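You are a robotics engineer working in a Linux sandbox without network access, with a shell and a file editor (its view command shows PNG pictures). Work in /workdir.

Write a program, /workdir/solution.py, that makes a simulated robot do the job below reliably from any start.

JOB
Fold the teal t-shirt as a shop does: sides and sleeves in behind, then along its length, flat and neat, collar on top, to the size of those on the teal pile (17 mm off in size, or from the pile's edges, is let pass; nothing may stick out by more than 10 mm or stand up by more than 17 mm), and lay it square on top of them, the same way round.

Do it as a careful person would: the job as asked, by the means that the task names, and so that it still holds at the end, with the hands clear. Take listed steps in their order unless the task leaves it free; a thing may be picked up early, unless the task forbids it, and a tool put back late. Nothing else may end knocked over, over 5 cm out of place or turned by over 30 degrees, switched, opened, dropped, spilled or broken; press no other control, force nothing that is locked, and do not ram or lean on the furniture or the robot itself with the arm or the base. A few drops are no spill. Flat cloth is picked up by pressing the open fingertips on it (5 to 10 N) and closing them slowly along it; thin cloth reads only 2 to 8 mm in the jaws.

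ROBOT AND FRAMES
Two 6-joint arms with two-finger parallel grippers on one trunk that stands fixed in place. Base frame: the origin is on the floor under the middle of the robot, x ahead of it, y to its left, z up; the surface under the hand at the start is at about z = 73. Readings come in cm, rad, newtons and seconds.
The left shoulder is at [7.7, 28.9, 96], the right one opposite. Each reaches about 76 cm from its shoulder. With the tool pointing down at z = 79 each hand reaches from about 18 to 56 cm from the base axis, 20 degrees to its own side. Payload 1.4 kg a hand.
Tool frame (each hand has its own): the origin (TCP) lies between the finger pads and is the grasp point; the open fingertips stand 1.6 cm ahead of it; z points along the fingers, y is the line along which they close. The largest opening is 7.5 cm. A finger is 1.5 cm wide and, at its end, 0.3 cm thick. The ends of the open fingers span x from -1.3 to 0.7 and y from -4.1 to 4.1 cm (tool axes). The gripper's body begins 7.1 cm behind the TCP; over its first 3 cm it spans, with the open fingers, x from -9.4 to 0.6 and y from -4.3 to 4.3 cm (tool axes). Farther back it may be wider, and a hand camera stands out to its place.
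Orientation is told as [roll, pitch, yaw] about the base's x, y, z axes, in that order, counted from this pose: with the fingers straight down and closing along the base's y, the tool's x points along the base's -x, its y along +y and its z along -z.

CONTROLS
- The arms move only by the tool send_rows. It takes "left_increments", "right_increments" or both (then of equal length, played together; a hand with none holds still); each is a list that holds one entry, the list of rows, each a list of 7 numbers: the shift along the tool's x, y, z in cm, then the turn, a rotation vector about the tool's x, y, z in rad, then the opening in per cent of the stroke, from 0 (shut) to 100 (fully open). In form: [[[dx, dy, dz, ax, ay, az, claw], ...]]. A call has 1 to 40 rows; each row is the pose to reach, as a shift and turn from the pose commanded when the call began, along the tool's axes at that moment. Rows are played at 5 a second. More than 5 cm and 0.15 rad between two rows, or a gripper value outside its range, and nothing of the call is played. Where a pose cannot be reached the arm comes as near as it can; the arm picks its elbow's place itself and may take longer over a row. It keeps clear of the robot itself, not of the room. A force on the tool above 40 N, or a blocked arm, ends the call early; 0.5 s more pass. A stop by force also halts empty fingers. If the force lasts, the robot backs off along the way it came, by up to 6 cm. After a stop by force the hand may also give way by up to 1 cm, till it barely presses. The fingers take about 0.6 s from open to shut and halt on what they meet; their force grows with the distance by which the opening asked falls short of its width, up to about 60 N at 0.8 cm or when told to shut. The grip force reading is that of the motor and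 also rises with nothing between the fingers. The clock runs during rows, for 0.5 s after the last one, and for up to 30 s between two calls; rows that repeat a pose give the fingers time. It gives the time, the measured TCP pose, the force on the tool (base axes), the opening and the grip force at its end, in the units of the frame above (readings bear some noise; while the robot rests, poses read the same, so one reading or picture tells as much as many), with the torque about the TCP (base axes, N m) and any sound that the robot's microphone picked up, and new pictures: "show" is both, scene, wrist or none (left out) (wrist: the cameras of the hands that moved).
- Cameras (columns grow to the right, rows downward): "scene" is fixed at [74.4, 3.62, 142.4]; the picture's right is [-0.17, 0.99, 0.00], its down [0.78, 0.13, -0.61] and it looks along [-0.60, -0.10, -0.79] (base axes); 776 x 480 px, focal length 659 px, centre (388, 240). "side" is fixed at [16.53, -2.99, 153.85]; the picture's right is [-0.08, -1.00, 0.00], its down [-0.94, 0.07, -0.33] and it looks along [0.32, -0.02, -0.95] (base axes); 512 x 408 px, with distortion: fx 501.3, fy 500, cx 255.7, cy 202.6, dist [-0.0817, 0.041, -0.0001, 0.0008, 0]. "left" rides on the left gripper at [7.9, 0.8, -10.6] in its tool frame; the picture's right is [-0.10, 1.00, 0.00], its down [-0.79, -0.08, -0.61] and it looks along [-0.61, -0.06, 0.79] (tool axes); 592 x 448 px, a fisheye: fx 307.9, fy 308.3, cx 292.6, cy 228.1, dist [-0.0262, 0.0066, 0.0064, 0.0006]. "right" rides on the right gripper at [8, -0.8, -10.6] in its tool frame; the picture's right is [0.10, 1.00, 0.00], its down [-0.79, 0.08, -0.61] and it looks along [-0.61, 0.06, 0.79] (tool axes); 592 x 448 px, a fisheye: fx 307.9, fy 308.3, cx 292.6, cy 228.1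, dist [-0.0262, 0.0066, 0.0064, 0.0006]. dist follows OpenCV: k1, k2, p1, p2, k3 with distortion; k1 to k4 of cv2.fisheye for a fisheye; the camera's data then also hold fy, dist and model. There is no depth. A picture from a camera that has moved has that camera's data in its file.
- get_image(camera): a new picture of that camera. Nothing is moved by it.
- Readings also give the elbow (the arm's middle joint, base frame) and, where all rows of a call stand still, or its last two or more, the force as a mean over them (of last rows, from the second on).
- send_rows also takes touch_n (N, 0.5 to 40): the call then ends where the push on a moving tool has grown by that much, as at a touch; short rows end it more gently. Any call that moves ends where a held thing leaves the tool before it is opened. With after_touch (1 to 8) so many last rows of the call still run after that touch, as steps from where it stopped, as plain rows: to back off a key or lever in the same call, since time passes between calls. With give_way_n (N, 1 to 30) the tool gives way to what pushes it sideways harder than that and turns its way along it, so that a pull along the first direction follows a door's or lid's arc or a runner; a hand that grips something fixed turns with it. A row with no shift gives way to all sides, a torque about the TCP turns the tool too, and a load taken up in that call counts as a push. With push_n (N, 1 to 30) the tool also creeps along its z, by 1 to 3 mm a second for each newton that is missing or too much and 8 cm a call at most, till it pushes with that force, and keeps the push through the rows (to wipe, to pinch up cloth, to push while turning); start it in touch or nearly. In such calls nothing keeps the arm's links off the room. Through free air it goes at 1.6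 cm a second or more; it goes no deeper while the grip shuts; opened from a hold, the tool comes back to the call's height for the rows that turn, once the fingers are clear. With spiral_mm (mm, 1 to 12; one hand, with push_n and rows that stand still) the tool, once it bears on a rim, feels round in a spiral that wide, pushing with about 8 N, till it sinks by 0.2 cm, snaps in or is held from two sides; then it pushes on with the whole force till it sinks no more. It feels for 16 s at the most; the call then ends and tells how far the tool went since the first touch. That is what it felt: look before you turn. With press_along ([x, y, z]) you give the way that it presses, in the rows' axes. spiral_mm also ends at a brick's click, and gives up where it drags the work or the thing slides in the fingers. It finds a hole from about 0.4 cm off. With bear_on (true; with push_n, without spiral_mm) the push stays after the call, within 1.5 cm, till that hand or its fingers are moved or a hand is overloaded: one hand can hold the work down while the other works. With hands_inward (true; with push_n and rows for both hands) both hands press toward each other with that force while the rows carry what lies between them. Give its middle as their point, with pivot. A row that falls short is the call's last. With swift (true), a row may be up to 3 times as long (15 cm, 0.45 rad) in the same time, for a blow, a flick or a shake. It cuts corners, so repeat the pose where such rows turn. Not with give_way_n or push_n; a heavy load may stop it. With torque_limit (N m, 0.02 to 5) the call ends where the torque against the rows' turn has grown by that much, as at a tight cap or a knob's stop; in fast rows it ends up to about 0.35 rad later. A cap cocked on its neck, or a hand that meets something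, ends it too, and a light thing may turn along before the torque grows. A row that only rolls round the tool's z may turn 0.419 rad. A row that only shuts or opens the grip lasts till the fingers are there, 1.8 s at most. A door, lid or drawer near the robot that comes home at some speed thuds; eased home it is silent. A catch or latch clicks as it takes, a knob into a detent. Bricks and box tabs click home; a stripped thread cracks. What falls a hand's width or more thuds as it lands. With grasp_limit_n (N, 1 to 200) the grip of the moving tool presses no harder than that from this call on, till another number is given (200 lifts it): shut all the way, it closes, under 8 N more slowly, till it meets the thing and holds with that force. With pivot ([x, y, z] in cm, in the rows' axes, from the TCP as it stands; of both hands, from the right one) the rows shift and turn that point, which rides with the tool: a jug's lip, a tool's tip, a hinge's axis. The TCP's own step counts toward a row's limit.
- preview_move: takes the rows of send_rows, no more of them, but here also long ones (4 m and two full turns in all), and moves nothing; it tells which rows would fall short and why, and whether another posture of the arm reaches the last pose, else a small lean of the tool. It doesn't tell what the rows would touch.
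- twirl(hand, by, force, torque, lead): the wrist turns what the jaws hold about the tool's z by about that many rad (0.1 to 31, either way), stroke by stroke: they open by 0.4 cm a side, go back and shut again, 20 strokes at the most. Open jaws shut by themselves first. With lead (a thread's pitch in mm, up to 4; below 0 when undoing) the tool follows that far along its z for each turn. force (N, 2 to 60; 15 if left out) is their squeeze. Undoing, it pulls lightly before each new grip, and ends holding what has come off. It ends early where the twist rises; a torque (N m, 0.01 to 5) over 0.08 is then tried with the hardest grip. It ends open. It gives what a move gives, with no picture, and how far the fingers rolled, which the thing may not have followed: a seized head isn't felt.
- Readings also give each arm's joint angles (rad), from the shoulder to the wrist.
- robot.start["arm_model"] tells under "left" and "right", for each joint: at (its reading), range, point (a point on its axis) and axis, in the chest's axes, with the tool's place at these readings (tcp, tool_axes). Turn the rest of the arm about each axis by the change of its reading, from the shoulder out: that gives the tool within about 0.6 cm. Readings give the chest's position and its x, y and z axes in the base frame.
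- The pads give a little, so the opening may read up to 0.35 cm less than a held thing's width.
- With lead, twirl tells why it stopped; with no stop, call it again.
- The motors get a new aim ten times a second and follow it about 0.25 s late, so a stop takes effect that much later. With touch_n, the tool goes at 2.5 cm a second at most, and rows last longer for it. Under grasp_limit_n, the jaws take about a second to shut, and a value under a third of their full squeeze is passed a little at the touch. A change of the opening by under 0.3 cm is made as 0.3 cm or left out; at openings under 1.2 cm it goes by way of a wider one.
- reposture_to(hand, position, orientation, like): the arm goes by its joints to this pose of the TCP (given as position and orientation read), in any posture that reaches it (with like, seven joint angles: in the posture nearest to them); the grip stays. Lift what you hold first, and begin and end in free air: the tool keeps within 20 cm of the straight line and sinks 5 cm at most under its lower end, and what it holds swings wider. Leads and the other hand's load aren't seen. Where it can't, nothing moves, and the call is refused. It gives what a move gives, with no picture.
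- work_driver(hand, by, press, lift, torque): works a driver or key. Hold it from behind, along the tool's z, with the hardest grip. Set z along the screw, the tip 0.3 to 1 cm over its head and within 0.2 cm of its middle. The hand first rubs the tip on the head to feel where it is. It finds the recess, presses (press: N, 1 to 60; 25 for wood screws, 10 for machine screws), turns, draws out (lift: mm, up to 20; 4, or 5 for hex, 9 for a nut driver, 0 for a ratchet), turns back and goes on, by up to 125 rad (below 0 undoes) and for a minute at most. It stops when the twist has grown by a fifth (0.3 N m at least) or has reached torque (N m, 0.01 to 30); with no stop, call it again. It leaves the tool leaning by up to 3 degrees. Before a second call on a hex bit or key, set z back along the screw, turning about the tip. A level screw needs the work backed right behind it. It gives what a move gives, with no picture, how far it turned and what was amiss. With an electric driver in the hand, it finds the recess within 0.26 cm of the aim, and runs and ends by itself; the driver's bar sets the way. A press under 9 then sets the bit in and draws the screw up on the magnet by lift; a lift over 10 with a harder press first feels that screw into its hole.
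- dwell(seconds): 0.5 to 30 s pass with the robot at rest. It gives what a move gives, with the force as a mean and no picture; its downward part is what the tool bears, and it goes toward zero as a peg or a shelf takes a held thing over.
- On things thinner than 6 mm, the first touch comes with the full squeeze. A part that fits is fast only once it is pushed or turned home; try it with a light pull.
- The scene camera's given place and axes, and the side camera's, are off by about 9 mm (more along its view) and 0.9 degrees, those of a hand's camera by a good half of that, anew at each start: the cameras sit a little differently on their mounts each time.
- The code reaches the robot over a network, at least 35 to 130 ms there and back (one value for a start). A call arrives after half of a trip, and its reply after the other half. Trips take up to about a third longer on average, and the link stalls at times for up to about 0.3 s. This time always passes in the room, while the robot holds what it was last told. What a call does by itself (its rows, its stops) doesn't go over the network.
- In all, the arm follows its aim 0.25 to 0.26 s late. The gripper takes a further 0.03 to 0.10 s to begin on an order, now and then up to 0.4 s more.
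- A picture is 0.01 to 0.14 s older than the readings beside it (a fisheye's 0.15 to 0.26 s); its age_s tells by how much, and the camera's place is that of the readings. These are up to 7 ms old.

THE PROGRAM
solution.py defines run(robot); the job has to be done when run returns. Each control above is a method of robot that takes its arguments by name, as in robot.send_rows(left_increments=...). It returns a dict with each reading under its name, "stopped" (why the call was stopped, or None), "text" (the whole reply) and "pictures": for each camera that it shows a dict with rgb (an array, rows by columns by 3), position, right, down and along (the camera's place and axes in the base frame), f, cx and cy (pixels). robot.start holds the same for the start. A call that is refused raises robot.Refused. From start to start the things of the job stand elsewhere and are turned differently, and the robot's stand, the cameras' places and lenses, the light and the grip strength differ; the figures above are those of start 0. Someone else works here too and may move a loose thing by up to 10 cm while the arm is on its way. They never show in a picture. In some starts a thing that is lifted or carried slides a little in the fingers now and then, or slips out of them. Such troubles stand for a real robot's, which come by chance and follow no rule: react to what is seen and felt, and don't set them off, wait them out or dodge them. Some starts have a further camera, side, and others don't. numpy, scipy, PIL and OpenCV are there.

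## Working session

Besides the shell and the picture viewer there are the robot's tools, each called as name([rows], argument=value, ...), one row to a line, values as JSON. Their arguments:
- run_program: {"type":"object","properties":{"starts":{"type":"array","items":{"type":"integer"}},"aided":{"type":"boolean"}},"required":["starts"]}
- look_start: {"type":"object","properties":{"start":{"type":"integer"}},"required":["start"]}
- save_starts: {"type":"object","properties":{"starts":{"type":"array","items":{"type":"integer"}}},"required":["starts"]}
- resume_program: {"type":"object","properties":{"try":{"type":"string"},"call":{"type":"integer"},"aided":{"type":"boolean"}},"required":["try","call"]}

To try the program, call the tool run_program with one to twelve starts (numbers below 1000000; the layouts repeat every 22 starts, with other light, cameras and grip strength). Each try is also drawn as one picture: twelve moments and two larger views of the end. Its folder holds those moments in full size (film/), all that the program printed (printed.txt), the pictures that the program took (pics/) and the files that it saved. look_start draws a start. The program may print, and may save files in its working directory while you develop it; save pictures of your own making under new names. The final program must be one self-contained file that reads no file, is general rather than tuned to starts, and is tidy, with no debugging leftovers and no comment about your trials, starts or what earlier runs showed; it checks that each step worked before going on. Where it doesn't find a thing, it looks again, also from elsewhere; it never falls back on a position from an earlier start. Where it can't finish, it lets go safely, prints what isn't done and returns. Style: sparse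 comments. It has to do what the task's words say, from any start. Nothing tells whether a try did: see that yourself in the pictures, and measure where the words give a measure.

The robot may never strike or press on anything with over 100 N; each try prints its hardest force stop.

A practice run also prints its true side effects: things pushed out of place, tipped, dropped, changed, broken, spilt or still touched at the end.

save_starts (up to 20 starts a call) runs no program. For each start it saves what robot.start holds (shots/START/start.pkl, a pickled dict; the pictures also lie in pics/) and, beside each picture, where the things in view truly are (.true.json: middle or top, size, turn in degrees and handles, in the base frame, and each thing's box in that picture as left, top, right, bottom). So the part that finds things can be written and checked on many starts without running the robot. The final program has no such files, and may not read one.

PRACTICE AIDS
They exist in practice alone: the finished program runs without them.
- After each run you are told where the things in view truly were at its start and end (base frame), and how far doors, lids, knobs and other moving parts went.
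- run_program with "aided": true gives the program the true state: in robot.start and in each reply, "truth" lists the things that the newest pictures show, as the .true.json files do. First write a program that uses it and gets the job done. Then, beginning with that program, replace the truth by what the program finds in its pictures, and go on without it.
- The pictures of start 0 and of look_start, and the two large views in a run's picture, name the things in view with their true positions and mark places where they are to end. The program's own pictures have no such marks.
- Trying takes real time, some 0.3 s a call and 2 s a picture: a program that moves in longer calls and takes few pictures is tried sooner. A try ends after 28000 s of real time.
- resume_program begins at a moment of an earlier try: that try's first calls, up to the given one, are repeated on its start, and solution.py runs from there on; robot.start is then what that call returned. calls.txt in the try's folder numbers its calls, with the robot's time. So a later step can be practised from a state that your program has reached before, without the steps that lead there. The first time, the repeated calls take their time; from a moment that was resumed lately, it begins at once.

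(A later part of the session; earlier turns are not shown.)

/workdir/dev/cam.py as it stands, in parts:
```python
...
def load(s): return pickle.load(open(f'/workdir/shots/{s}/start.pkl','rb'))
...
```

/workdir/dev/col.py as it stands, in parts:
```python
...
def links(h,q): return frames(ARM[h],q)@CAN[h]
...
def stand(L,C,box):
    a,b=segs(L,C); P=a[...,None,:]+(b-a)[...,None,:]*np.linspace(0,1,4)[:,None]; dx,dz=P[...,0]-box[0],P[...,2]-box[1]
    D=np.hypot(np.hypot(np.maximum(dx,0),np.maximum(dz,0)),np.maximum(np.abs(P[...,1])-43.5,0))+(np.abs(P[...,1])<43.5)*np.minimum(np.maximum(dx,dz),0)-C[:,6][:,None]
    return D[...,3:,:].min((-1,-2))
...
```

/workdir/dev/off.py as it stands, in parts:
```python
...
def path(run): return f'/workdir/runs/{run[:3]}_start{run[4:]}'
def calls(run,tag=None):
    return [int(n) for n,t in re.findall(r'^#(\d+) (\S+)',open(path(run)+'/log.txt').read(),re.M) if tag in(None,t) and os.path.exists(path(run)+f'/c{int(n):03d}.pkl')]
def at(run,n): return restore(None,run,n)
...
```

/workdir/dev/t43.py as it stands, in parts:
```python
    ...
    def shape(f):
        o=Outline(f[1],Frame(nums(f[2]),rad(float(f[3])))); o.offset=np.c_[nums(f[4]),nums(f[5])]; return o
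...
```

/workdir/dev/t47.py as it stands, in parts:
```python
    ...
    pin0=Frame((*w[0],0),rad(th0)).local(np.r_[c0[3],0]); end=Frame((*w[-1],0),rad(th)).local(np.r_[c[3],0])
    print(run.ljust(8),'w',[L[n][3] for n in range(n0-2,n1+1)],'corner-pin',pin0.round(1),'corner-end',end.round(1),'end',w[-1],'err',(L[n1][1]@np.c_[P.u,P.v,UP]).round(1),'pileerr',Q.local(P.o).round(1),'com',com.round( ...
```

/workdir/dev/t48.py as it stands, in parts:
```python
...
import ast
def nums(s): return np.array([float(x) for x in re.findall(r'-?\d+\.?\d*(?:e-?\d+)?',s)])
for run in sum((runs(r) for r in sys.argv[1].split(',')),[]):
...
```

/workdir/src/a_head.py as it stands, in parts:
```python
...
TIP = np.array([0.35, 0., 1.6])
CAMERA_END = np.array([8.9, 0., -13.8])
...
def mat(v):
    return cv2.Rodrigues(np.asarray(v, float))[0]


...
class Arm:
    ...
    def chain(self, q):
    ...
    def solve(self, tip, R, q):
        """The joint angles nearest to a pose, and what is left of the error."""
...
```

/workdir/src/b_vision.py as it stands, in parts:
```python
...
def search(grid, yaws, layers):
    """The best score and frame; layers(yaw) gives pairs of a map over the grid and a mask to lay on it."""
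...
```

```bash
cd /workdir; grep -n "SETBACK" -B32 -A22 runs/037_start295/log.txt | grep -v "      \(du\|dv\|view\)" | cut -c1-180; grep -n "SETBACK" -B8 -A8 runs/037_start289/log.txt | cut -c1-220; python3 dev/t26.py 036,037 | cut -c1-250
```

```text
162-    l [58.75  8.87 79.36] err [-0.16  0.43 -0.14] [0.9 0.3 0.3] F [-13.0, 2.8, 0.6] w 4.58 g 0.1
163-    r [58.29 -9.82 79.05] err [-0.31 -0.47 -0.45] [-0.7  0.8 -0.5] F [-12.4, -2.3, 0.9] w 4.6 g 0.1
164-    T [[19.9, -2.9, 74.7], [19.2, 0.4, 74.6], [51.2, -1.9, 75.3], [52.7, 4.0, 75.1]] [61.8, 0.3, 73.2] top 75.9
165-  FIT aim strip [18.86 -0.9  73.  ] 2.0 cpu 0.06
172-      neck err [0.41 0.29] corners [[1.0, -2.0], [0.4, 1.3], [32.3, -2.1], [34.0, 3.7]]
173-#33 fold_length t=98.3 real=542  
174-    l [59.77  8.68 76.21] err [-0.67  0.33 -0.29] [ 0.6  1.1 -0. ] F [-14.4, 2.8, 1.1] w 4.58 g 0.0
175-    r [60.13 -8.2  76.3 ] err [-0.13 -0.05 -0.2 ] [0.1 0.2 0.3] F [-13.6, -5.1, 0.9] w 4.6 g 0.1
176-#34 pinch t=101.0 real=557  
177-    l [59.57  8.87 72.83] err [-0.88  0.52 -1.17] [1.3 1.5 0.1] F [4.3, -1.9, 8.5] w 4.56 g 0.0
178-    r [59.87 -8.26 73.66] err [-0.4  -0.1  -0.34] [-0.7  0.7 -0.3] F [0.6, 1.2, 10.0] w 4.6 g 0.1
179-#35 pinch t=103.0 real=574  
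180-    l [59.73  9.05 72.74] err [-0.72  0.7  -1.18] [1.4 1.2 0.1] F [-2.9, 0.4, 8.4] w 3.09 g 1.0
181-    r [59.91 -8.25 73.66] err [-0.36 -0.09 -0.27] [-0.1  0.7  0.1] F [-1.0, 0.2, 11.3] w 2.92 g 0.8
182-#36 pinch t=104.9 real=590  
183-    l [59.68  8.93 72.7 ] err [-0.77  0.58 -1.16] [ 0.7  1.4 -0.2] F [-5.5, 1.2, 7.8] w 1.55 g 0.3
184-    r [59.62 -7.85 73.64] err [-0.65  0.3  -0.22] [1.2 1.2 0.7] F [-4.1, -0.6, 12.1] w 1.45 g 1.8
185-#37 pinch t=106.3 real=602 stopped in row 1 (right hand): the held thing left the tool; the commanded pose is now the measured one 
186-    l [59.74  8.49 72.92] err [-0.7   0.14 -0.87] [-0.2  1.2 -0.7] F [2.4, -0.1, 0.2] w 1.28 g 0.3
187-    r [59.65 -7.54 74.03] err [-0.61  0.61  0.23] [2.1 1.1 1.1] F [-0.8, -0.9, 2.5] w 1.03 g 1.0
188-#38 pinch t=107.8 real=614  
189-    l [59.26  8.83 72.75] err [-1.19  0.48 -1.04] [1.4 2.4 0.1] F [-9.7, 2.6, 2.5] w 0.0 g 25.7
190-    r [59.62 -7.57 73.79] err [-0.64  0.58 -0.01] [1.3 1.  1. ] F [-8.1, -2.5, 9.6] w 0.61 g 4.5
191-#39 pinch t=109.6 real=628  
192-    l [58.24  6.74 74.41] err [-0.54 -0.03 -0.58] [ 0.1  1.  -0.2] F [11.8, -3.6, -1.9] w 0.0 g 25.2
193-    r [58.74 -6.55 74.46] err [ 0.17  0.06 -0.54] [-0.1  0.2 -0.1] F [13.5, 2.4, -3.8] w 0.46 g 4.2
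194:SETBACK Setback('the cloth is not in the fingers')
195-#40 let_go t=112.2 real=651  
196-    l [56.7   8.99 80.76] err [-0.08  0.22 -0.23] [0.7 0.2 0.4] F [11.1, -4.9, -1.5] w 2.5 g 0.1
197-#41 let_go t=115.2 real=670  
198-    r [56.36 -8.65 80.34] err [-0.21 -0.05 -0.66] [-0.8  0.5 -0.2] F [10.7, 4.6, -3.2] w 2.5 g 0.1
199-#42 go_home t=118.2 real=675  
200-    l [35.06 21.84 99.54] err [ 0.06 -0.16  0.54] [-0.6 -0.6  0.2] F [-0.5, -0.3, -3.8] w 0.0 g 38.2
201-    r [ 34.9  -21.99  99.59] err [-0.1   0.01  0.59] [ 0.7 -0.6 -0.2] F [-1.0, -0.3, -4.2] w 0.0 g 38.6
202-    T [[20.9, -2.8, 74.7], [20.2, 0.4, 74.6], [52.3, -2.2, 75.2], [54.4, 3.6, 75.0]] [62.5, -0.2, 73.2] top 75.8
203-  FIT find_shirt strip [20.31 -0.78 73.  ] 0.5 cpu 0.04
208-      neck err [ 1.19 -0.16] corners [[0.6, -2.0], [-0.1, 1.2], [32.0, -1.7], [34.1, 4.1]]
209-      misfit 0.0
210-#43 slide t=121.3 real=677  
211-    l [29.83 -0.58 77.19] err [-0.59  0.42 -0.11] [ 1.2  0.9 -0.7] F [0.4, 0.2, 2.0] w 7.43 g 0.1
212-    r [ 30.12 -36.24  94.98] err [ 0.12 -0.24 -0.02] [-0.1 -0.5 -0.1] F [7.1, -0.2, 3.1] w 0.0 g 38.2
213-#44 slide t=124.4 real=695  
214-    l [28.86 -1.38 73.57] err [ 0.96 -0.49  0.27] [-1.4 -1.9  0.2] F [7.0, -5.1, 2.1] w 7.43 g 0.0
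215-#45 slide t=125.8 real=706  
216-    l [28.23 -0.97 80.47] err [ 0.33 -0.08  0.17] [-0.3 -0.9  0.3] F [0.2, 0.7, -3.6] w 7.43 g 0.0
257-#56 scoop t=171.1 real=1196  
258-    l [42.36 17.09 74.98] err [-0.05 -0.24  0.08] [-0.5 -0.1  0. ] F [-0.8, 0.8, -4.0] w 0.77 g 7.8
259-#57 draw t=174.7 real=1235  
260-    l [36.35 33.32 83.08] err [-0.29  0.06 -0.12] [0.1 0.4 0.1] F [7.7, 1.7, -2.3] w 0.77 g 6.9
261-#58 draw t=178.3 real=1273  
262-    l [21.18 37.82 79.08] err [ 0.38 -0.31  0.18] [-0.7 -1.5 -0.3] F [5.2, 2.5, -2.1] w 0.77 g 7.5
263-#59 draw t=179.5 real=1287  left hand n: row 3 (row 3: the arm would meet the robot's body; short by 0.5 cm and 0.017 rad)
264-    l [20.11 38.77 78.99] err [ 0.86 -2.73 -5.91] [ 0.  -0.4  0.2] F [3.8, 1.2, -0.4] w 4.03 g 0.2
265:SETBACK Setback('a pose was out of reach')
266-#60 let_go t=186.5 real=1349  
267-    l [21.55 36.59 85.09] err [-0.55 -0.19  0.11] [ 0.1  0.1 -0.7] F [0.7, 1.9, -4.3] w 2.55 g 0.0
268-#61 let_go t=188.8 real=1351  
269-    r [ 31.83 -33.96 100.62] err [-0.17  0.04 -0.38] [ 0.3  0.5 -0. ] F [-6.3, 0.1, -4.4] w 2.55 g 0.1
270-#62 hover t=192.1 real=1355  
271-    l [38.98  7.87 92.44] err [-0.68 -0.14 -0.56] [-0.3  1.5 -0.2] F [-10.4, 6.9, -3.5] w 0.0 g 39.1
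272-    T [[38.3, 35.9, 78.4], [37.8, 30.6, 78.0], [31.0, 31.3, 77.7], [28.0, 32.0, 77.6]] [41.8, 34.9, 77.9] top 80.6
273-#63 hover t=194.3 real=1358  
036_2 S 0.8 Sl -0.4 Su 1.6 L 1.8 grip [39.9  6.7] [39.7 -6.4] du 0.1 hem v -1.1 | crease yaw 2.3 axis 1.4 shear 1.0 w [18.7, 19.4, 19.0]
036_45 S 0.3 Sl 1.1 Su -0.6 L -0.3 grip [39.7  6.6] [39.6 -7. ] du 0.2 hem v -1.3 | crease yaw 3.9 axis 1.2 shear 2.7 w [18.9, 20.6, 19.3]
036_73 S 1.2 Sl 1.9 Su 0.7 L 1.7 grip [39.9  6.5] [40.  -6.7] du -0.1 hem v 0.5 | crease yaw 2.3 axis 4.1 shear -1.8 w [19.1, 20.3, 20.2]
036_77 S 0.5 Sl 0.8 Su 0.1 L -1.1 grip [40.4  6.6] [39.2 -6.6] du 1.2 hem v -4.7 | crease yaw -6.4 axis -4.8 shear -1.6 w [19.5, 19.8, 19.2]
036_124 S 1.0 Sl 1.2 Su -0.1 L 0.6 grip [40.1  6.5] [39.2 -6.7] du 1.0 hem v -0.8 | crease yaw 2.1 axis 2.8 shear -0.7 w [18.6, 21.2, 19.2]
036_128 S 0.8 Sl -1.3 Su 1.5 L 0.1 grip [40.6  6.3] [40. -6.] du 0.6 hem v -2.0 | crease yaw 0.1 axis -1.8 shear 2.0 w [18.9, 20.2, 19.4]
036_269 S 0.7 Sl 2.7 Su -0.9 L 0.0 grip [40.1  6.1] [39.4 -6.7] du 0.7 hem v 0.3 | crease yaw -0.8 axis -0.0 shear -0.7 w [18.4, 19.9, 19.1]
036_272 S 1.2 Sl 2.9 Su 0.5 L 0.9 grip [40.2  6.6] [39.1 -6.5] du 1.1 hem v -1.8 | crease yaw 1.7 axis 0.7 shear 1.0 w [18.5, 21.1, 19.3]
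036_277 S 2.5 Sl 3.1 Su 2.9 L 5.2 grip [39.8  6.5] [40.1 -6.7] du -0.3 hem v -1.4 | crease yaw 4.4 axis 3.9 shear 0.6 w [19.7, 20.7, 20.2]
036_281 S 0.7 Sl 1.0 Su 0.1 L -1.0 grip [39.7  6.9] [38.6 -7.1] du 1.1 hem v -0.2 | crease yaw -2.0 axis -1.3 shear -0.7 w [19.6, 21.4, 20.9]
036_283 S 0.9 Sl 2.8 Su -1.0 L 4.4 grip [39.5  6.6] [39.7 -6.6] du -0.2 hem v 1.1 | crease yaw 4.1 axis 7.2 shear -3.1 w [18.3, 19.2, 19.1]
036_285 S 0.6 Sl -0.0 Su 0.3 L 0.4 grip [40.1  6.3] [39.9 -6.5] du 0.2 hem v 0.2 | crease yaw 4.1 axis 3.7 shear 0.4 w [18.5, 19.4, 18.7]
037_286 S 1.3 Sl 2.8 Su 0.4 L 1.0 grip [40.1  6.2] [39.5 -6.2] du 0.5 hem v 1.3 | crease yaw 0.7 axis 0.9 shear -0.2 w [18.5, 20.4, 19.3]
037_289 S 0.3 Sl -0.2 Su 0.5 L -0.3 grip [40.2  5.9] [38.9 -6.3] du 1.3 hem v -1.8 | crease yaw -3.4 axis -3.4 shear -0.0 w [18.5, 19.3, 18.1]
037_290 S 0.2 Sl 1.9 Su -1.2 L 1.3 grip [39.9  6. ] [39.1 -6.7] du 0.8 hem v 0.6 | crease yaw 3.6 axis 1.9 shear 1.7 w [18.6, 21.0, 19.4]
037_292 S 0.1 Sl -0.2 Su 0.2 L 3.4 grip [39.9  5.9] [40.2 -6.1] du -0.3 hem v 2.8 | crease yaw 6.0 axis 11.4 shear -5.4 w [16.6, 20.8, 19.6]
037_293 S 0.2 Sl -0.3 Su 0.5 L 1.0 grip [39.6  6.4] [39.9 -5.9] du -0.2 hem v 0.0 | crease yaw 9.8 axis 6.7 shear 3.2 w [18.9, 19.7, 19.3]
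037_295 S 1.5 Sl 1.4 Su 1.6 L 0.7 grip [39.4  6.9] [39.2 -6.4] du 0.2 hem v 1.4 | crease yaw 0.4 axis 1.5 shear -1.1 w [18.6, 20.3, 18.6]
037_296 S 0.8 Sl 1.4 Su -0.3 L 1.1 grip [39.6  6.5] [39.6 -6.7] du 0.0 hem v -1.0 | crease yaw 2.2 axis 1.2 shear 1.0 w [19.1, 20.3, 19.7]
037_297 S 0.8 Sl 1.8 Su 0.9 L 2.9 grip [40.6  6. ] [39.1 -6.2] du 1.5 hem v -3.5 | crease yaw -4.5 axis -1.5 shear -3.0 w [17.9, 20.0, 18.1]
037_298 S 0.0 Sl 0.2 Su -0.1 L -0.1 grip [39.8  5.9] [39.6 -6.3] du 0.2 hem v -2.2 | crease yaw -0.3 axis 0.2 shear -0.5 w [18.8, 19.4, 18.8]
037_301 S 0.8 Sl 0.1 Su 0.5 L 0.0 grip [39.7  6.6] [39.5 -6.4] du 0.2 hem v 1.4 | crease yaw 3.0 axis 3.9 shear -0.9 w [18.7, 19.8, 18.6]
037_302 S 0.4 Sl -0.1 Su 0.3 L -2.5 grip [39.9  6.6] [39.2 -6.3] du 0.7 hem v 0.2 | crease yaw -3.9 axis -2.3 shear -1.6 w [18.7, 19.5, 18.6]
037_306 S 0.7 Sl 1.1 Su 0.3 L 2.2 grip [40.1  6.4] [39.7 -6.4] du 0.3 hem v -1.0 | crease yaw 4.2 axis 3.5 shear 0.7 w [19.0, 19.8, 19.1]
```

```bash
cd /workdir; cat dev/t46.py; cat dev/mock2.py; grep -h "would meet" runs/*/log.txt | cut -c1-200 | sort | uniq -c | sort -rn | head -30; grep -l "would meet" runs/*/log.txt
```

```text
exec(open('/workdir/dev/off.py').read())
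os.chdir('/workdir')
import col, collections
from g1 import C,BOX
np.set_printoptions(precision=2, suppress=True, linewidth=200)
for run in sum((runs(r) for r in sys.argv[1].split(',')),[]):
    J=at(run,calls(run)[0]); T=open(path(run)+'/log.txt').read(); tags=dict((int(n),t) for n,t in re.findall(r'^#(\d+) (\S+)',T,re.M))
    f=open(path(run)+'/aims.pkl','rb'); D=collections.defaultdict(dict)
    while True:
        try: n,h,aim,rows=pickle.load(f)
        except EOFError: break
        D[n][h]=(aim,rows)
    cur={h:J.hands[h].at for h in HANDS}; out=[]; st=9
    for n in sorted(D):
        L={}
        for h in HANDS:
            A=J.hands[h]; A.shift,A.twist=np.zeros(3),np.zeros(6)
            if h not in D[n]: L[h]=np.array([col.links(h,cur[h])]); continue
            q,rows=D[n][h]; p0,R0=A.chain(q)[:2]; p0=p0-R0@TIP; l=[]
            for x in rows:
                R=R0@mat(x[3:6]); q=A.solve(p0+R0@x[:3]+R@TIP,R,q)[0]; l.append(col.links(h,q))
            cur[h]=q; L[h]=np.array(l)
        G=col.gap(L['left'],L['right'],C,True); g=G.min(); st=min(st,min(col.stand(l,C,BOX).min() for l in L.values()))
        if g<1.6: i=np.unravel_index(G.argmin(),G.shape); out.append(f"#{n} {tags[n]} {g:.1f} r{i[0]}/{len(G)} {i[1]}-{i[2]}")
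    F=max(np.linalg.norm([float(x) for x in m.split(',')]) for m in re.findall(r'F \[(.*?)\]',T))
    print(run,'stand %.1f'%st,'F %.0f'%F,' | '.join(out))
import sys,os,pickle,importlib,numpy as np
sys.path[:0]=['/workdir','/workdir/dev']
from cam import load,truth
import solution as S
import col
from g1 import C,BOX
class Mock:
    class Refused(Exception): pass
    def __init__(s,n):
        s.start=load(n%22); t,p=truth(n%22); s.start['truth']=[t]+p; s.A={h:S.Arm(h,s.start) for h in S.HANDS}; s.r=dict(s.start); s.r.pop('truth'); s.r['text']=''
        oc=np.array(t['own_corners']); d=np.array(t['neck'])-oc[:2].mean(0); s.F=S.Frame((*oc[:2].mean(0)[:2],73),np.arctan2(d[1],d[0])); s.stage='flat'; s.P=S.Frame((*p[0]['centre'][:2],77.2),S.rad(p[0]['yaw']+90))
    def send_rows(s,swift=False,show=None,**k):
        L={h:[] for h in S.HANDS}; r=dict(s.r); r['stopped']=None; worst=0; el=9
        for h,A in s.A.items():
            if h+'_increments' not in k: continue
            rows=np.array(k[h+'_increments'][0]); assert len(rows)<=40 and rows[:,6].min()>=0 and rows[:,6].max()<=100
            full=np.vstack([np.zeros(7),rows]); m=3 if swift else 1
            assert np.linalg.norm(np.diff(full[:,:3],axis=0),axis=1).max()<=5*m
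            assert max(np.linalg.norm(S.vec(S.mat(x[3:6]).T@S.mat(y[3:6]))) for x,y in zip(full,full[1:]))<=0.15*m
            p0,R0=A.chain(A.aim)[:2]; p0=p0-R0@S.TIP
            for x in rows:
                R=R0@S.mat(x[3:6]); A.aim=A.solve(p0+R0@x[:3]+R@S.TIP,R,A.aim)[0]; L[h].append(col.links(h,A.aim)); el=min(el,A.aim[2])
                d=A.aim-S.SAG-A.q; A.q=A.q+np.sign(d)*np.maximum(abs(d)-S.FRICTION,0)
            p,R=A.chain(A.q)[:2]
            if p[2]<73.1: A.q=A.solve(np.r_[p[:2],73.1],R,A.q)[0]
            q=np.zeros(7); q[S.JOINTS]=A.q; r[h+'_joint angles']=list(q); r[h+'_width']=max(0.3,rows[-1,6]*0.075); n=len(rows)
        L={h:np.array(L[h] or [col.links(h,A.aim)]) for h,A in s.A.items()}; G=col.gap(L['left'],L['right'],C); S.log(f"gap {G.min():.1f} at {G.argmin()}/{len(G)} stand {min(col.stand(l,C,BOX).min() for l in L.values()):.1f}"+(' swift' if swift else '')+f' elbow {np.degrees(el):.0f}')
        r['t']=r['t']+n*0.2+0.6; s.r=r; return r
if __name__=='__main__':
  for n in map(int,sys.argv[2:]):
    d=f'/tmp/mock/x_start{n}'; os.makedirs(d,exist_ok=True); os.chdir(d); importlib.reload(S)
    if os.path.exists('log.txt'): os.remove('log.txt')
    M=Mock(n)
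    class V:
        def __init__(s,p,arm): s.arm=arm; s.agreement=1; s.moved=np.zeros(6)
    S.View=V; S.Shape.fit=lambda s,*a:s; S.misfit=lambda *a:0; S.Arm.adopt=lambda *a:None; S.pickle=type('p',(),dict(dump=lambda *a:None))
    S.find_shirt=lambda *a:S.Outline(M.stage,M.F); S.find_print=lambda v,near,r,t:near.at(0.5,[-1.5,1.5][n%2],0,0.02) if r==14 else M.P; S.lifted_whole=lambda *a:True
    slid=S.Frame.slid
    def wrap(name,after):
        f=getattr(S.Job,name)
        def g(s,*a,**k): r=f(s,*a,**k); after(); return r
        g.__code__=g.__code__.replace(co_name='go'); setattr(S.Job,name,g)
    def sl(s,t): M.T=slid(s,t); return M.T
    S.Frame.slid=sl
    wrap('drag',lambda:setattr(M,'F',M.T)); wrap('fold_side',lambda:setattr(M,'stage',{'flat':'half','half':'strip'}[M.stage]))
    wrap('fold_length',lambda:(setattr(M,'stage','packet'),setattr(M,'F',S.Frame((73.6,M.F.o[1],73),M.F.yaw+np.pi))))
    wrap('draw_near',lambda:setattr(M,'F',S.Frame((19.3,M.F.o[1],73),M.F.yaw)))
    wrap('slide',lambda:M.stage=='packet' and setattr(M,'F',S.DBG['job'].beside().at(0.5,0,0,-0.1).at(-S.CENTRE,0)))
    rows0=S.Arm.rows
    def rows(s,path):
        q=s.q; w=0
        for st in path: q,e=s.solve(st.tip,st.R,q); w=max(w,e)
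        if w>0.3: S.log(f'lean {np.degrees(w/3):.0f}')
        return rows0(s,path)
    S.Arm.rows=rows
    if hasattr(S,'mock_patch'): S.mock_patch(M)
    S.run(M); T=open('log.txt').read().split('\n'); g=''; out=[]; le=''
    for l in T:
        if l.startswith('gap'): g=l
        elif l.startswith('lean'): le+=' '+l
        elif l.startswith('#'):
            w=g.split()
            if sys.argv[1]=='v' or le or float(w[1])<1.5 or float(w[5])<1 or float(w[-1])<33: out.append(l.split(' real')[0]+' '+g+le)
            le=''; last=l
        elif l and not l.startswith('    ') and not l.startswith('{') and not l.startswith('REL'): out.append(l)
    print('==',n,last.split(' real')[0]); print('\n'.join(out))
      1 28 0 0 left hand would fall short: row 3, 4 (row 3: the arm would meet the other arm; short by 3.0 cm and 0.017 rad; another posture of the arm reaches the last pose)
      1 25 20 0 left hand would fall short: row 3 (row 3: the arm would meet the other arm; short by 10.3 cm and 0.035 rad; another posture of the arm reaches the last pose)
      1 22 20 0 left hand would fall short: row 3, 4 (row 3: the arm would meet the other arm; short by 14.4 cm and 0.052 rad; another posture of the arm reaches the last pose)
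      1 22 0 0 right hand would fall short: row 2, 4 (row 2: the arm would meet the robot's body; short by 0.9 cm and 0.0 rad; no clear posture reaches the last pose from here; it does with the tool turned by
      1 19 20 0 left hand would fall short: row 3, 4 (row 3: the arm would meet the other arm; short by 13.9 cm and 0.052 rad; another posture of the arm reaches the last pose)
      1 19 10 30 right hand would fall short: row 2, 3, 4 (row 2: the arm would meet the robot's body; short by 2.3 cm and 0.0 rad; no clear posture reaches the last pose from here; it does with the tool turn
      1 19 10 15 right hand would fall short: row 2, 4 (row 2: the arm would meet the robot's body; short by 0.5 cm and 0.0 rad; no clear posture reaches the last pose from here; it does with the tool turned 
      1 19 10 0 right hand would fall short: row 4 (row 4: the arm would meet the robot's body; short by 0.5 cm and 0.017 rad; no clear posture reaches the last pose from here; it does with the tool turned by
      1 19 0 0 right hand would fall short: row 2, 4 (row 2: the arm would meet the robot's body; short by 0.9 cm and 0.0 rad; no clear posture reaches the last pose from here; it does with the tool turned by
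      1 #9 go_home t=25.1 real=193  right handan: row 1 (row 1: the arm would meet the robot's body; short by 3.1 cm and 0.035 rad)
      1 #8 let_go t=24.3 real=177  right handan: row 4 (row 4: the arm would meet the robot's body; short by 3.1 cm and 0.035 rad)
      1 #7 pinch t=21.4 real=132  right handan: row 9 (row 9: the arm would meet the robot's body; short by 0.3 cm and 0.0 rad)
      1 #7 half t=16.8 real=137 right handan: row 6 (row 6: the arm would meet the robot's body; short by 1.1 cm and 0.157 rad)
      1 #6 close t=15.5 real=118 right handan: row 1 (row 1: the arm would meet the robot's body; short by 3.7 cm and 0.052 rad)
      1 #6 close t=15.2 real=117 right handan: row 1 (row 1: the arm would meet the robot's body; short by 4.1 cm and 0.052 rad)
      1 #6 close t=14.4 real=106 right handan: row 1 (row 1: the arm would meet the robot's body; short by 3.8 cm and 0.052 rad)
      1 #59 draw t=179.5 real=1287  left hand n: row 3 (row 3: the arm would meet the robot's body; short by 0.5 cm and 0.017 rad)
      1 #58 pat t=194.0 real=1972  left hand n: row 2 (row 2: the arm would meet the robot's body; short by 2.5 cm and 0.0 rad)
      1 #52 pinch t=177.4 real=1594  right handan: row 10 (row 10: the arm would meet the robot's body; short by 2.9 cm and 0.087 rad)
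      1 #5 press t=14.1 real=100 right handan: row 10 (row 10: the arm would meet the robot's body; short by 0.9 cm and 0.017 rad)
      1 #5 press t=13.9 real=102 right handan: row 9 (row 9: the arm would meet the robot's body; short by 0.8 cm and 0.017 rad)
      1 #5 press t=13.0 real=93 right handan: row 6 (row 6: the arm would meet the robot's body; short by 0.6 cm and 0.0 rad)
      1 #47 pinch t=144.7 real=1408  right handan: row 10 (row 10: the arm would meet the robot's body; short by 1.1 cm and 0.035 rad)
      1 #35 lift t=92.6 real=575 left hand n: row 1 (row 1: the arm would meet the other arm; short by 1.3 cm and 0.017 rad)
      1 #27 go_home t=92.5 real=918  left hand n: row 1 (row 1: the arm would meet the robot's body; short by 1.6 cm and 0.0 rad)
      1 #26 close t=66.1 real=468 right handan: row 1 (row 1: the arm would meet the robot's body; short by 3.2 cm and 0.052 rad)
      1 #25 press t=64.8 real=467 right handan: row 13 (row 13: the arm would meet the robot's body; short by 0.4 cm and 0.0 rad)
      1 #25 pinch t=88.4 real=848  left hand n: row 7 (row 7: the arm would meet the robot's body; short by 0.6 cm and 0.017 rad)
      1 #24 up t=74.5 real=25 left hand n: row 1 (row 1: the arm would meet the other arm; short by 2.0 cm and 0.017 rad)
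      1 #24 above t=61.6 real=463 right handan: row 14 (row 14: the arm would meet the robot's body; short by 1.2 cm and 0.052 rad)
runs/006_start9/log.txt
runs/009_start105/log.txt
runs/009_start128/log.txt
runs/009_start158/log.txt
runs/009_start32/log.txt
runs/009_start4/log.txt
runs/011_start43/log.txt
runs/021_start76/log.txt
runs/023_start147/log.txt
runs/023_start55/log.txt
runs/030_start25/log.txt
runs/035_start128/log.txt
runs/037_start289/log.txt
```

```bash
cd /workdir; cat dev/col.py; sed -n 1,40p dev/g1.py | cut -c1-220; cat > dev/t49.py <<'E'
exec(open('/workdir/dev/off.py').read())
os.chdir('/workdir')
import col, collections
from g1 import C,BOX
run=sys.argv[1]; want=[int(a) for a in sys.argv[2:]]
J=at(run,calls(run)[0]); f=open(path(run)+'/aims.pkl','rb')
while True:
    try: n,h,aim,rows=pickle.load(f)
    except EOFError: break
    if n not in want: continue
    A=J.hands[h]; A.shift,A.twist=np.zeros(3),np.zeros(6); q=aim; p0,R0=A.chain(q)[:2]; p0=p0-R0@TIP
    for i,x in enumerate(rows):
        R=R0@mat(x[3:6]); q=A.solve(p0+R0@x[:3]+R@TIP,R,q)[0]; tip,R,pts,_=A.chain(q)
        print(n,h,i+1,'tip',tip.round(1),'cam',(tip+R@CAMERA_END).round(1),'wrist',pts[4].round(1),'elbow',pts[2].round(1),'q',np.degrees(q).round(0),'stand %.1f'%col.stand(np.array([col.links(h,q)]),C,BOX).min())
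E
python3 dev/t49.py 037_289 58 59 | tail -22; grep -B3 -A3 "would meet" runs/030_start25/log.txt | cut -c1-200
```

```text
import sys,re; sys.path.insert(0,'/workdir/dev')
from lib2 import *
from cam import load
ARM={h:Arm(h,load(9)) for h in HANDS}
def frames(A,q):
    R=np.eye(3); t=np.zeros(3); out=[]
    for i in range(6):
        Q=mat(A.ax[i]*(q[i]-A.at[i])); t=t+R@(A.pt[i]-Q@A.pt[i]); R=R@Q; T=np.eye(4); T[:3,:3]=R; T[:3,3]=t; out.append(T)
    return np.array(out)
CAN={}
for h,A in ARM.items():
    q,_=A.ik(np.array([45,A.base[1],73.]),tool(0)); M=np.eye(4); M[1,3]=A.base[1]; M[1,1]=1 if h=='left' else -1
    CAN[h]=np.linalg.inv(frames(A,q))@M
def links(h,q): return frames(ARM[h],q)@CAN[h]
LINK=np.array([1,2,2,3,3,4,5,5,5,5])
C0=np.array([[8,0,96,28.7,0,112.4,5],[28.7,0,112.4,33,0,116,4.5],[33,0,116,49.75,0,98.6,4.5],[55,0,91.2,58,0,91.2,4],[50,0,98.6,56,0,97,4],[49.75,0,92,49.75,0,87,4],[50,-4,82.5,50,4,82.5,4.5],[37,0.8,85.2,36,0.8,86,3.5],[45,0,74.5,48,0,80,2],[38,0,86,46,0,85,2.5]],float)
def segs(L,C):
    T=L[...,LINK,:3,:]; return (T@np.c_[C[:,:3],np.ones(len(C))][...,None])[...,0],(T@np.c_[C[:,3:6],np.ones(len(C))][...,None])[...,0]
def gap(La,Lb,C,full=False):
    a,b=segs(La,C); c,d=segs(Lb,C); a,b=a[...,:,None,:],b[...,:,None,:]; c,d=c[...,None,:,:],d[...,None,:,:]
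    u,v,w=b-a,d-c,a-c; dot=lambda x,y:(x*y).sum(-1); A,B,E,Cc,F=dot(u,u),dot(u,v),dot(v,v),dot(u,w),dot(v,w)
    s=np.clip((B*F-Cc*E)/(A*E-B*B+1e-6),0,1); t=np.clip((B*s+F)/(E+1e-9),0,1); s=np.clip((B*t-Cc)/(A+1e-9),0,1)
    D=np.linalg.norm(w+s[...,None]*u-t[...,None]*v,axis=-1)-C[:,6][:,None]-C[:,6][None]
    return D if full else D.min((-1,-2))
def stand(L,C,box):
    a,b=segs(L,C); P=a[...,None,:]+(b-a)[...,None,:]*np.linspace(0,1,4)[:,None]; dx,dz=P[...,0]-box[0],P[...,2]-box[1]
    D=np.hypot(np.hypot(np.maximum(dx,0),np.maximum(dz,0)),np.maximum(np.abs(P[...,1])-43.5,0))+(np.abs(P[...,1])<43.5)*np.minimum(np.maximum(dx,dz),0)-C[:,6][:,None]
    return D[...,3:,:].min((-1,-2))
if __name__=='__main__':
    import collections
    B={'arm':[],'body':[]}; FREE=[]; cnt=collections.Counter()
    for s in (9,31,53,8):
        for d in pickle.load(open(f'runs/008_start{s}/D.pkl','rb')):
            m=sorted((int(a),w) for a,w in re.findall(r'\(row (\d+): ([^;]*);',d['text']))
            L=lambda i:[links(h,ARM[h].ik(*d['P'][h][i],ARM[h].at)[0]) for h in HANDS]
            cnt[d['k'],m[0][1] if m else 'free',bool(m and m[0][0]>4)]+=1
            if not m: FREE.append(L(-1)); continue
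            i,w=m[0]
            if i>4 and 'other arm' in w: B['arm'].append((L(i-2),L(i-1)))
            if i>3 and 'body' in w: B['body'].append((L(i-2),L(i-1),s))
    print(cnt); X=np.array(B['arm']); FREE=np.array(FREE); Y=np.array([x[:2] for x in B['body']])
    def res(x):
        C=x[:-2].reshape(-1,7); g=gap(X[:,:,0],X[:,:,1],C); k=np.minimum(stand(Y[:,:,0],C,x[-2:]),stand(Y[:,:,1],C,x[-2:]))
        return np.r_[g.mean(1),k.mean(1),np.minimum(0,gap(FREE[:,0],FREE[:,1],C)),0.25*(C-C0).ravel(),0.3*(x[-2:]-[15,85])]
    x=np.r_[C0.ravel(),15,85]; print(res(x)[:len(X)].mean(),res(x)[:len(X)].std())
    x=least_squares(res,x,loss='soft_l1',f_scale=0.5,max_nfev=40).x; r=res(x)
    print(x[:-2].reshape(-1,7),x[-2:]); print(len(X),np.percentile(r[:len(X)],[1,10,50,90,99]),len(Y),np.percentile(r[len(X):len(X)+len(Y)],[1,10,50,90,99]))
    np.save('dev/caps.npy',x)
    D=gap(X[:,1,0],X[:,1,1],x[:-2].reshape(-1,7),True).reshape(len(X),-1).argmin(1); print(collections.Counter(tuple(sorted(divmod(int(k),10))) for k in D))
import sys; sys.path.insert(0,'/workdir/dev')
from col import *
exec(open('/workdir/dev/e5.py').read().split('def frame')[0])
x=np.load('/workdir/dev/caps.npy'); C=x[:-2].reshape(-1,7); BOX=x[-2:]
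C[6]=[51,-5,82,51,5,82,3]; C[8]=[45,0,74,48,0,80,1.5]; C[9]=[38,0,86,46,0,85,1.2]; C[7,6]=1.2
def post(h,p,R,m=2.0):
    A=ARM[h]; q,e=A.ik(p,R,A.at); e2=A.ik(p+m*unit((p-A.base)*[1,1,0]),R,q)[1]
    return (links(h,q) if e<0.01 and e2<0.01 else None)
def sleeve(S,us,v,z):
    p=S(us,v,z)
    for t in range(0,41,4):
        L=post('left',p,S.tool(-t,0))
        if L is not None: return L,t,0
    for t in range(4,31,4):
        L=post('left',p,S.tool(-36,t))
        if L is not None: return L,36,t
    return None,99,99
if __name__=='__main__':
  for us,vs in((33,23.3),(29,21)):
    for psi in (0,12,24):
      for hx in (25,28):
        for hy in (4,10,16):
            S=Frame(0,0,rad(psi)); S.o+=np.array([hx,hy,73])-S(2.5,14.5); out=f'us {us} psi {psi} hem {hx},{hy} tipy {S(34,26)[1]:.0f}:'
            Ls=[sleeve(S,us,9.7+(vs-9.7)*np.cos(t),1.5+9*np.sin(t)) for t in np.linspace(0,np.pi,5)]
            if any(l[0] is None for l in Ls): print(out,'far'); continue
            out+=f' pitch {Ls[0][1]} {Ls[-1][1:]}'
            L=post('right',S(2.5,14.5,0),S.tool(8,0)); out+=' pinch '+('far' if L is None else f'{gap(Ls[0][0],L,C):.1f}/{stand(L,C,BOX):.1f}')
            for l,t in zip(Ls,np.linspace(0,np.pi,5)):
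                best=(-99,0,0)
                for f in(-10,0,10):
                    for r in(0,15,30,45):
                        L=post('right',S(2.5,9.7+4.8*np.cos(t),1.5+3*np.sin(t)),S.tool(f,-r))
                        if L is not None and stand(L,C,BOX)>1: best=max(best,(round(float(gap(l[0],L,C)),1),f,r))
                out+=f' {best}'
            print(out)
58 left 6 tip [31.1 37.6 83.1] cam [21.9 37.2 96.7] wrist [ 36.5  47.4 100. ] elbow [ 14.8  35.  121.1] q [-30.  18. 118.  46.  72.   1.] stand 10.7
58 left 7 tip [30.  38.  82.9] cam [20.9 37.  96.5] wrist [35.1 47.7 99.8] elbow [ 14.   34.9 121.3] q [-31.  16. 121.  45.  73.   2.] stand 10.1
58 left 8 tip [28.8 38.3 82.5] cam [20.  36.5 96.3] wrist [33.9 47.7 99.7] elbow [ 13.2  34.6 121.6] q [-32.  14. 124.  44.  74.   4.] stand 9.6
58 left 9 tip [27.7 38.4 82.2] cam [19.3 35.8 96. ] wrist [32.8 47.3 99.5] elbow [ 12.4  34.2 121.8] q [-33.  12. 127.  42.  76.   6.] stand 9.2
58 left 10 tip [26.5 38.5 81.7] cam [18.6 35.  95.7] wrist [31.8 46.9 99.3] elbow [ 11.7  33.8 121.9] q [-33.  11. 130.  40.  79.   8.] stand 8.6
58 left 11 tip [25.3 38.5 81.2] cam [18.  34.2 95.3] wrist [30.8 46.4 98.9] elbow [ 11.2  33.4 122.1] q [-34.   9. 133.  39.  82.  11.] stand 7.5
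58 left 12 tip [24.1 38.5 80.7] cam [17.5 33.5 94.9] wrist [29.9 46.1 98.5] elbow [ 10.7  33.1 122.1] q [-34.   8. 136.  38.  84.  13.] stand 6.3
58 left 13 tip [23.  38.6 80.2] cam [16.9 32.9 94.4] wrist [28.9 45.9 98. ] elbow [ 10.2  32.9 122.2] q [-35.   7. 138.  37.  85.  15.] stand 5.0
58 left 14 tip [21.8 38.6 79.6] cam [16.4 32.3 93.8] wrist [27.9 45.7 97.5] elbow [  9.9  32.8 122.2] q [-36.   6. 141.  35.  87.  17.] stand 3.7
58 left 15 tip [20.7 38.5 79. ] cam [15.9 31.8 93.2] wrist [26.9 45.5 96.8] elbow [  9.7  32.7 122.3] q [-37.   6. 143.  33.  89.  19.] stand 2.4
59 left 1 tip [19.1 38.2 78.6] cam [14.9 32.2 93.3] wrist [26.4 45.9 95.7] elbow [ 10.5  33.5 122.1] q [-38.   8. 143.  35.  89.  16.] stand 1.4
59 left 2 tip [19.  38.7 78.9] cam [14.5 32.5 93.4] wrist [25.9 46.2 96.3] elbow [  9.8  33.1 122.2] q [-39.   6. 144.  35.  89.  15.] stand 1.3
59 left 3 tip [18.7 39.1 79. ] cam [14.1 32.7 93.5] wrist [25.4 46.5 96.6] elbow [  9.4  32.9 122.3] q [-40.   5. 144.  35.  89.  13.] stand 1.0
59 left 4 tip [18.7 39.1 79. ] cam [14.1 32.7 93.5] wrist [25.4 46.5 96.6] elbow [  9.4  32.9 122.3] q [-40.   5. 144.  35.  89.  13.] stand 1.0
59 left 5 tip [18.9 40.3 79.2] cam [14.6 34.  93.8] wrist [25.8 47.9 96.6] elbow [ 10.2  33.8 122.1] q [-42.   8. 141.  37.  90.  12.] stand 1.3
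59 left 6 tip [18.7 41.  79.4] cam [14.4 34.8 94. ] wrist [25.6 48.8 96.6] elbow [ 10.3  34.2 122.1] q [-44.   9. 139.  38.  90.  10.] stand 1.1
59 left 7 tip [18.6 41.8 79.6] cam [14.3 35.7 94.2] wrist [25.4 49.7 96.8] elbow [ 10.4  34.5 122. ] q [-45.   9. 138.  38.  90.   8.] stand 0.9
59 left 8 tip [19.1 42.4 81.5] cam [14.3 35.7 95.7] wrist [25.3 49.6 99.3] elbow [  8.8  32.9 122.3] q [-45.   4. 137.  41.  90.   8.] stand 1.5
59 left 9 tip [19.1 42.3 82.6] cam [14.3 35.7 96.8] wrist [ 25.3  49.6 100.3] elbow [  8.3  32.3 122.4] q [-45.   3. 136.  44.  90.   8.] stand 1.4
59 left 10 tip [19.1 42.3 83.6] cam [14.3 35.6 97.9] wrist [ 25.3  49.6 101.4] elbow [  7.8  31.8 122.4] q [-45.   1. 135.  47.  90.   8.] stand 1.4
59 left 11 tip [19.  42.2 84.7] cam [14.2 35.6 98.9] wrist [ 25.2  49.5 102.5] elbow [  7.3  31.3 122.4] q [-45.  -0. 133.  50.  90.   8.] stand 1.3
59 left 12 tip [19.  42.2 85.8] cam [ 14.2  35.5 100. ] wrist [ 25.2  49.5 103.5] elbow [  6.8  30.8 122.4] q [-45.  -2. 132.  53.  90.   8.] stand 1.5
    l [22.05 38.37 83.34] err [-0.32  0.01  0.14] [0.1 0.4 0.3] F [6.2, 0.4, 0.0] w 0.0 g 43.6
#57 pat t=193.0 real=1971  
    l [22.75 38.53 83.33] err [0.37 0.18 0.13] [ 0.6 -1.2 -0.4] F [-0.1, -0.7, -4.8] w 0.0 g 44.1
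#58 pat t=194.0 real=1972  left hand n: row 2 (row 2: the arm would meet the robot's body; short by 2.5 cm and 0.0 rad)
    l [22.26 34.34 83.33] err [-0.53  8.98  0.13] [-0.1  0.1 -0.6] F [3.7, 1.0, -1.1] w 0.0 g 43.5
Traceback (most recent call last):
  File "solution.py", line 1095, in run
```

```bash
cd /workdir; python3 dev/t47.py 036,037 > /tmp/t47.txt; python3 dev/t38.py 036,037 > /tmp/t38.txt; python3 - <<'E'
import re,numpy as np
np.set_printoptions(precision=2,suppress=True,linewidth=200)
N=lambda s:[float(x) for x in re.findall(r'-?\d+\.?\d*',s)]
D=[]
for a,b in zip(open('/tmp/t47.txt'),open('/tmp/t38.txt')):
    if a.startswith('037_292'): continue
    g=lambda k,s=a:N(re.search(k+r' \[(.*?)\]',s).group(1))
    D.append([g(' w')[1],*g('corner-pin'),*g(' end'),*g(' err')[:2],*g('pileerr'),*g('before',b),N(b.split(']')[1])[0],*g(' P',b),(N(b.split('] ')[-1])[0]+180)%360-180,N(b.split('bulge')[1])[0],*g('com'),N(a.split('neckv')[1])[0],N(a.split('yaw')[1])[0]])
D=np.array(D); names='w cpu cpv endu endv erru errv pu pv bu bv byaw Px Py Pyaw bulge'.split()
Y=D[:,-4:]; print('mean',Y.mean(0),'sd',Y.std(0)); print(np.corrcoef(Y.T))
for i,n in enumerate(names): print(n.ljust(6),'mean %.2f sd %.2f'%(D[:,i].mean(),D[:,i].std()),'corr',np.array([np.corrcoef(D[:,i],y)[0,1] for y in Y.T]),'slope',np.array([np.polyfit(D[:,i],y,1)[0] for y in Y.T]))
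for s in (['w'],['w','bu'],['w','Py'],['w','bu','Py'],['w','bu','Py','Pyaw'],['w','bu','endu','endv']):
    X=np.c_[D[:,[names.index(n) for n in s]],np.ones(len(D))]; B=np.linalg.lstsq(X,Y,rcond=None)[0]; print(s,'res',np.sqrt(((Y-X@B)**2).sum(0)/(len(D)-X.shape[1]))); print(B[:-1])
E
```

```text
mean [-1.97 -0.28 -0.51 -1.24] sd [0.65 0.59 1.21 2.18]
[[ 1.   -0.51 -0.33 -0.2 ]
 [-0.51  1.    0.84  0.72]
 [-0.33  0.84  1.    0.78]
 [-0.2   0.72  0.78  1.  ]]
w      mean 0.68 sd 0.11 corr [-0.34  0.52  0.59  0.32] slope [-2.07  2.88  6.59  6.37]
cpu    mean -2.80 sd 0.63 corr [ 0.03 -0.11 -0.02 -0.02] slope [ 0.03 -0.1  -0.04 -0.07]
cpv    mean 2.56 sd 0.47 corr [0.32 0.07 0.37 0.16] slope [0.44 0.09 0.95 0.76]
endu   mean -9.65 sd 0.42 corr [-0.03 -0.38 -0.44 -0.38] slope [-0.04 -0.54 -1.28 -1.96]
endv   mean 7.77 sd 0.27 corr [-0.02  0.11  0.08  0.04] slope [-0.04  0.24  0.35  0.32]
erru   mean 0.30 sd 0.31 corr [ 0.28 -0.19 -0.23 -0.45] slope [ 0.58 -0.37 -0.9  -3.18]
errv   mean -0.50 sd 0.19 corr [-0.67  0.51  0.45  0.39] slope [-2.26  1.56  2.83  4.4 ]
pu     mean -0.07 sd 0.29 corr [-0.38 -0.03  0.13 -0.18] slope [-0.86 -0.07  0.56 -1.38]
pv     mean 0.09 sd 0.41 corr [ 0.3  -0.05  0.14 -0.08] slope [ 0.47 -0.07  0.42 -0.43]
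bu     mean 8.51 sd 2.26 corr [ 0.47 -0.32 -0.2   0.1 ] slope [ 0.14 -0.08 -0.11  0.1 ]
bv     mean -26.70 sd 0.85 corr [ 0.25  0.01  0.04 -0.03] slope [ 0.19  0.    0.06 -0.07]
byaw   mean -31.96 sd 3.07 corr [ 0.2  -0.14 -0.09  0.01] slope [ 0.04 -0.03 -0.03  0.01]
Px     mean 43.00 sd 6.46 corr [-0.11  0.11  0.09 -0.24] slope [-0.01  0.01  0.02 -0.08]
Py     mean 43.96 sd 7.42 corr [ 0.35 -0.38 -0.29 -0.31] slope [ 0.03 -0.03 -0.05 -0.09]
Pyaw   mean 3.96 sd 17.02 corr [-0.65  0.16  0.11  0.06] slope [-0.02  0.01  0.01  0.01]
bulge  mean 0.18 sd 0.31 corr [ 0.27 -0.07 -0.12 -0.06] slope [ 0.58 -0.14 -0.47 -0.43]
['w'] res [0.64 0.53 1.03 2.16]
[[-2.07  2.88  6.59  6.37]]
['w', 'bu'] res [0.59 0.53 1.05 2.17]
[[-1.38  2.6   6.47  7.54]
 [ 0.12 -0.05 -0.02  0.2 ]]
['w', 'Py'] res [0.63 0.52 1.04 2.16]
[[-1.56  2.46  6.18  4.86]
 [ 0.02 -0.02 -0.02 -0.07]]
['w', 'bu', 'Py'] res [0.57 0.52 1.07 2.18]
[[-0.66  2.05  5.97  6.03]
 [ 0.13 -0.06 -0.03  0.17]
 [ 0.03 -0.02 -0.02 -0.06]]
['w', 'bu', 'Py', 'Pyaw'] res [0.49 0.52 1.08 2.23]
[[ 0.07  2.25  6.4   5.85]
 [ 0.07 -0.08 -0.07  0.19]
 [ 0.03 -0.02 -0.02 -0.06]
 [-0.02 -0.01 -0.01  0.  ]]
['w', 'bu', 'endu', 'endv'] res [0.61 0.47 0.86 2.02]
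[[-1.58  2.86  7.08  8.14]
 [ 0.14 -0.05 -0.02  0.23]
 [-0.04 -0.63 -1.49 -2.27]
 [ 0.51  0.02  0.07  0.89]]
```

```bash
cd /workdir; python3 dev/t38.py 035,034,033 | cut -c1-200; grep -h "^WAY" runs/035_start{126,76,2,73}/log.txt runs/036_start{77,2}/log.txt; ls runs | cut -c1-3 | uniq -c | tail -12
```

```text
035_2 before [ 10.5 -28. ] -34(-34 -33) after [0.3 2.5] yaw 16.6 (side 16.4 end 16.8) corner [-12.1   8.5] pile [-0.1  0.1] 1.0 P [36. 42.] 0 bulge 2.7
035_20 before [  9.8 -25.8] -27(-27 -27) after [-1.1  0.7] yaw 6.2 (side 5.9 end 6.5) corner [-12.2   9. ] pile [0. 0.] 0.0 P [38. 42.] 19 bulge 1.3
035_72 before [  6.9 -27.5] -38(-38 -39) after [-0.3  1.6] yaw 8.0 (side 8.1 end 7.8) corner [-10.8   8.8] pile [-0.3  0.3] 3.0 P [47. 41.] 12 bulge 4.0
035_73 before [  5.1 -27.1] -33(-33 -32) after [-0.2  2. ] yaw 13.4 (side 13.3 end 13.7) corner [-12.1   8.7] pile [-0.1  0. ] 0.0 P [49. 40.] 18 bulge 3.3
035_76 before [ 10.4 -26.4] -35(-36 -34) after [0.6 1.5] yaw 7.0 (side 6.3 end 8.0) corner [-10.5   9. ] pile [-0.1  0.1] 1.0 P [41. 60.] 2 bulge 2.3
035_77 before [  4.7 -27.6] -33(-33 -33) after [-0.3  1.8] yaw 7.9 (side 8.1 end 7.6) corner [-11.1   9.7] pile [-0.5  1. ] 6.0 P [53. 46.] 15 bulge 3.0
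035_79 before [  8.4 -26.3] -33(-33 -33) after [-0.3  2. ] yaw 12.1 (side 12.2 end 11.9) corner [-12.1   8.9] pile [-0.3  0.3] 3.0 P [44. 42.] 27 bulge 3.0
035_100 before [  5.2 -25.9] -31(-32 -29) after [-1.   1.5] yaw 4.8 (side 4.0 end 5.8) corner [-12.3   9.3] pile [-0.1  0.1] 0.0 P [51. 47.] 19 bulge 3.3
035_124 before [ 10.1 -24.5] -28(-28 -28) after [-0.9  1.3] yaw 7.0 (side 6.2 end 8.0) corner [-12.8   8.8] pile [-0.   0.1] 1.0 P [46. 40.] 353 bulge 2.3
035_126 before [  9.9 -28.3] -31(-32 -31) after [-0.8  1.2] yaw 8.7 (side 8.7 end 8.8) corner [-12.3   8. ] pile [0.  0.1] 0.0 P [34. 36.] 0 bulge 2.7
034_0 before [ 10.3 -26.4] -30(-30 -29) after [-1.4 -0.6] yaw -0.7 (side -1.4 end 0.0) corner [-11.3   9.4] pile [-0.   0.1] 1.0 P [44. 37.] 342 
034_25 before [  9.9 -25.8] -32(-32 -31) after [-1.6 -0.6] yaw -0.5 (side -1.0 end 0.1) corner [-11.5   8.3] pile [0. 0.] 0.0 P [32. 32.] 8 
034_48 before [  8.8 -26.7] -33(-34 -32) after [-1.1 -1.6] yaw -2.7 (side -3.3 end -2.0) corner [-10.4   8.2] pile [0. 0.] 0.0 P [40. 60.] 18 
034_77 before [  8.7 -26.3] -15(-16 -13) after [-1.4 -0.6] yaw 0.6 (side -0.8 end 2.2) corner [-10.7   9.2] pile [-0.1  0. ] 0.0 P [53. 46.] 15 
034_100 before [ 10.7 -26.8] -27(-27 -26) after [-1.3  0.4] yaw 1.1 (side 0.4 end 2.1) corner [-11.5   8.7] pile [-0.1  1. ] 7.0 P [51. 47.] 19 
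034_129 before [  9.1 -27.4] -29(-31 -26) after [-1.3 -0.3] yaw 7.9 (side 5.8 end 10.2) corner [-12.4   7.7] pile [-0.1  0.1] 0.0 P [34. 49.] 31 
034_149 before [ 10.  -26.3] -29(-29 -29) after [-1. -1.] yaw -1.8 (side -1.9 end -1.7) corner [-10.9   8.5] pile [0. 0.] 0.0 P [42. 56.] 339 
034_175 before [ 10.  -26.1] -28(-29 -27) after [-1.1 -1.7] yaw -2.0 (side -2.3 end -1.7) corner [-11.2   8.1] pile [-0.   0.1] 0.0 P [45. 47.] 339 
034_184 before [  9.7 -26. ] -32(-32 -32) after [-1.9 -0.8] yaw -3.8 (side -4.1 end -3.4) corner [-10.7   8.5] pile [-0.2  0.1] 1.0 P [39. 30.] 7 
034_207 before [  9.2 -27.7] -25(-27 -24) after [-2.  -0.9] yaw -0.5 (side -1.4 end 0.4) corner [-11.5   8.6] pile [0. 0.] 0.0 P [31. 45.] 5 
034_235 before [  8.8 -27.4] -30(-31 -29) after [-2.2 -1.5] yaw -2.2 (side -3.1 end -1.1) corner [-11.8   7.8] pile [0. 0.] 0.0 P [49. 42.] 9 
034_247 before [  9.1 -27.1] -27(-28 -26) after [-1.6 -1.3] yaw -2.1 (side -2.9 end -1.0) corner [-11.8   7.7] pile [-0.1  0.2] 0.0 P [47. 45.] 331 
WAY 1 [[6.5, -17.7], [8.9, -9.0], [6.9, 3.1], [0.8, 7.8], [-6.6, 8.0], [-10.1, 7.9]]
WAY 1 [[7.9, -16.7], [8.5, -9.0], [6.5, 2.7], [0.7, 7.4], [-6.2, 7.9], [-9.7, 7.8]]
WAY 1 [[6.9, -18.2], [8.8, -9.0], [6.8, 3.2], [0.8, 7.9], [-6.7, 8.2], [-10.2, 8.1]]
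WAY 1 [[2.9, -17.4], [9.3, -9.0], [7.3, 3.5], [1.0, 8.2], [-6.2, 8.2], [-9.7, 7.8]]
WAY 1 [[2.2, -17.8], [7.5, -9.0], [5.5, 2.2], [0.2, 6.9], [-6.2, 8.1], [-9.7, 8.4]]
WAY 1 [[6.1, -18.8], [7.0, -9.0], [5.0, 0.8], [0.0, 5.5], [-6.3, 7.0], [-9.8, 7.5]]
     12 026
      1 027
      1 028
      1 029
     12 030
     12 031
      1 032
      1 033
     12 034
     12 035
     12 036
     12 037
```

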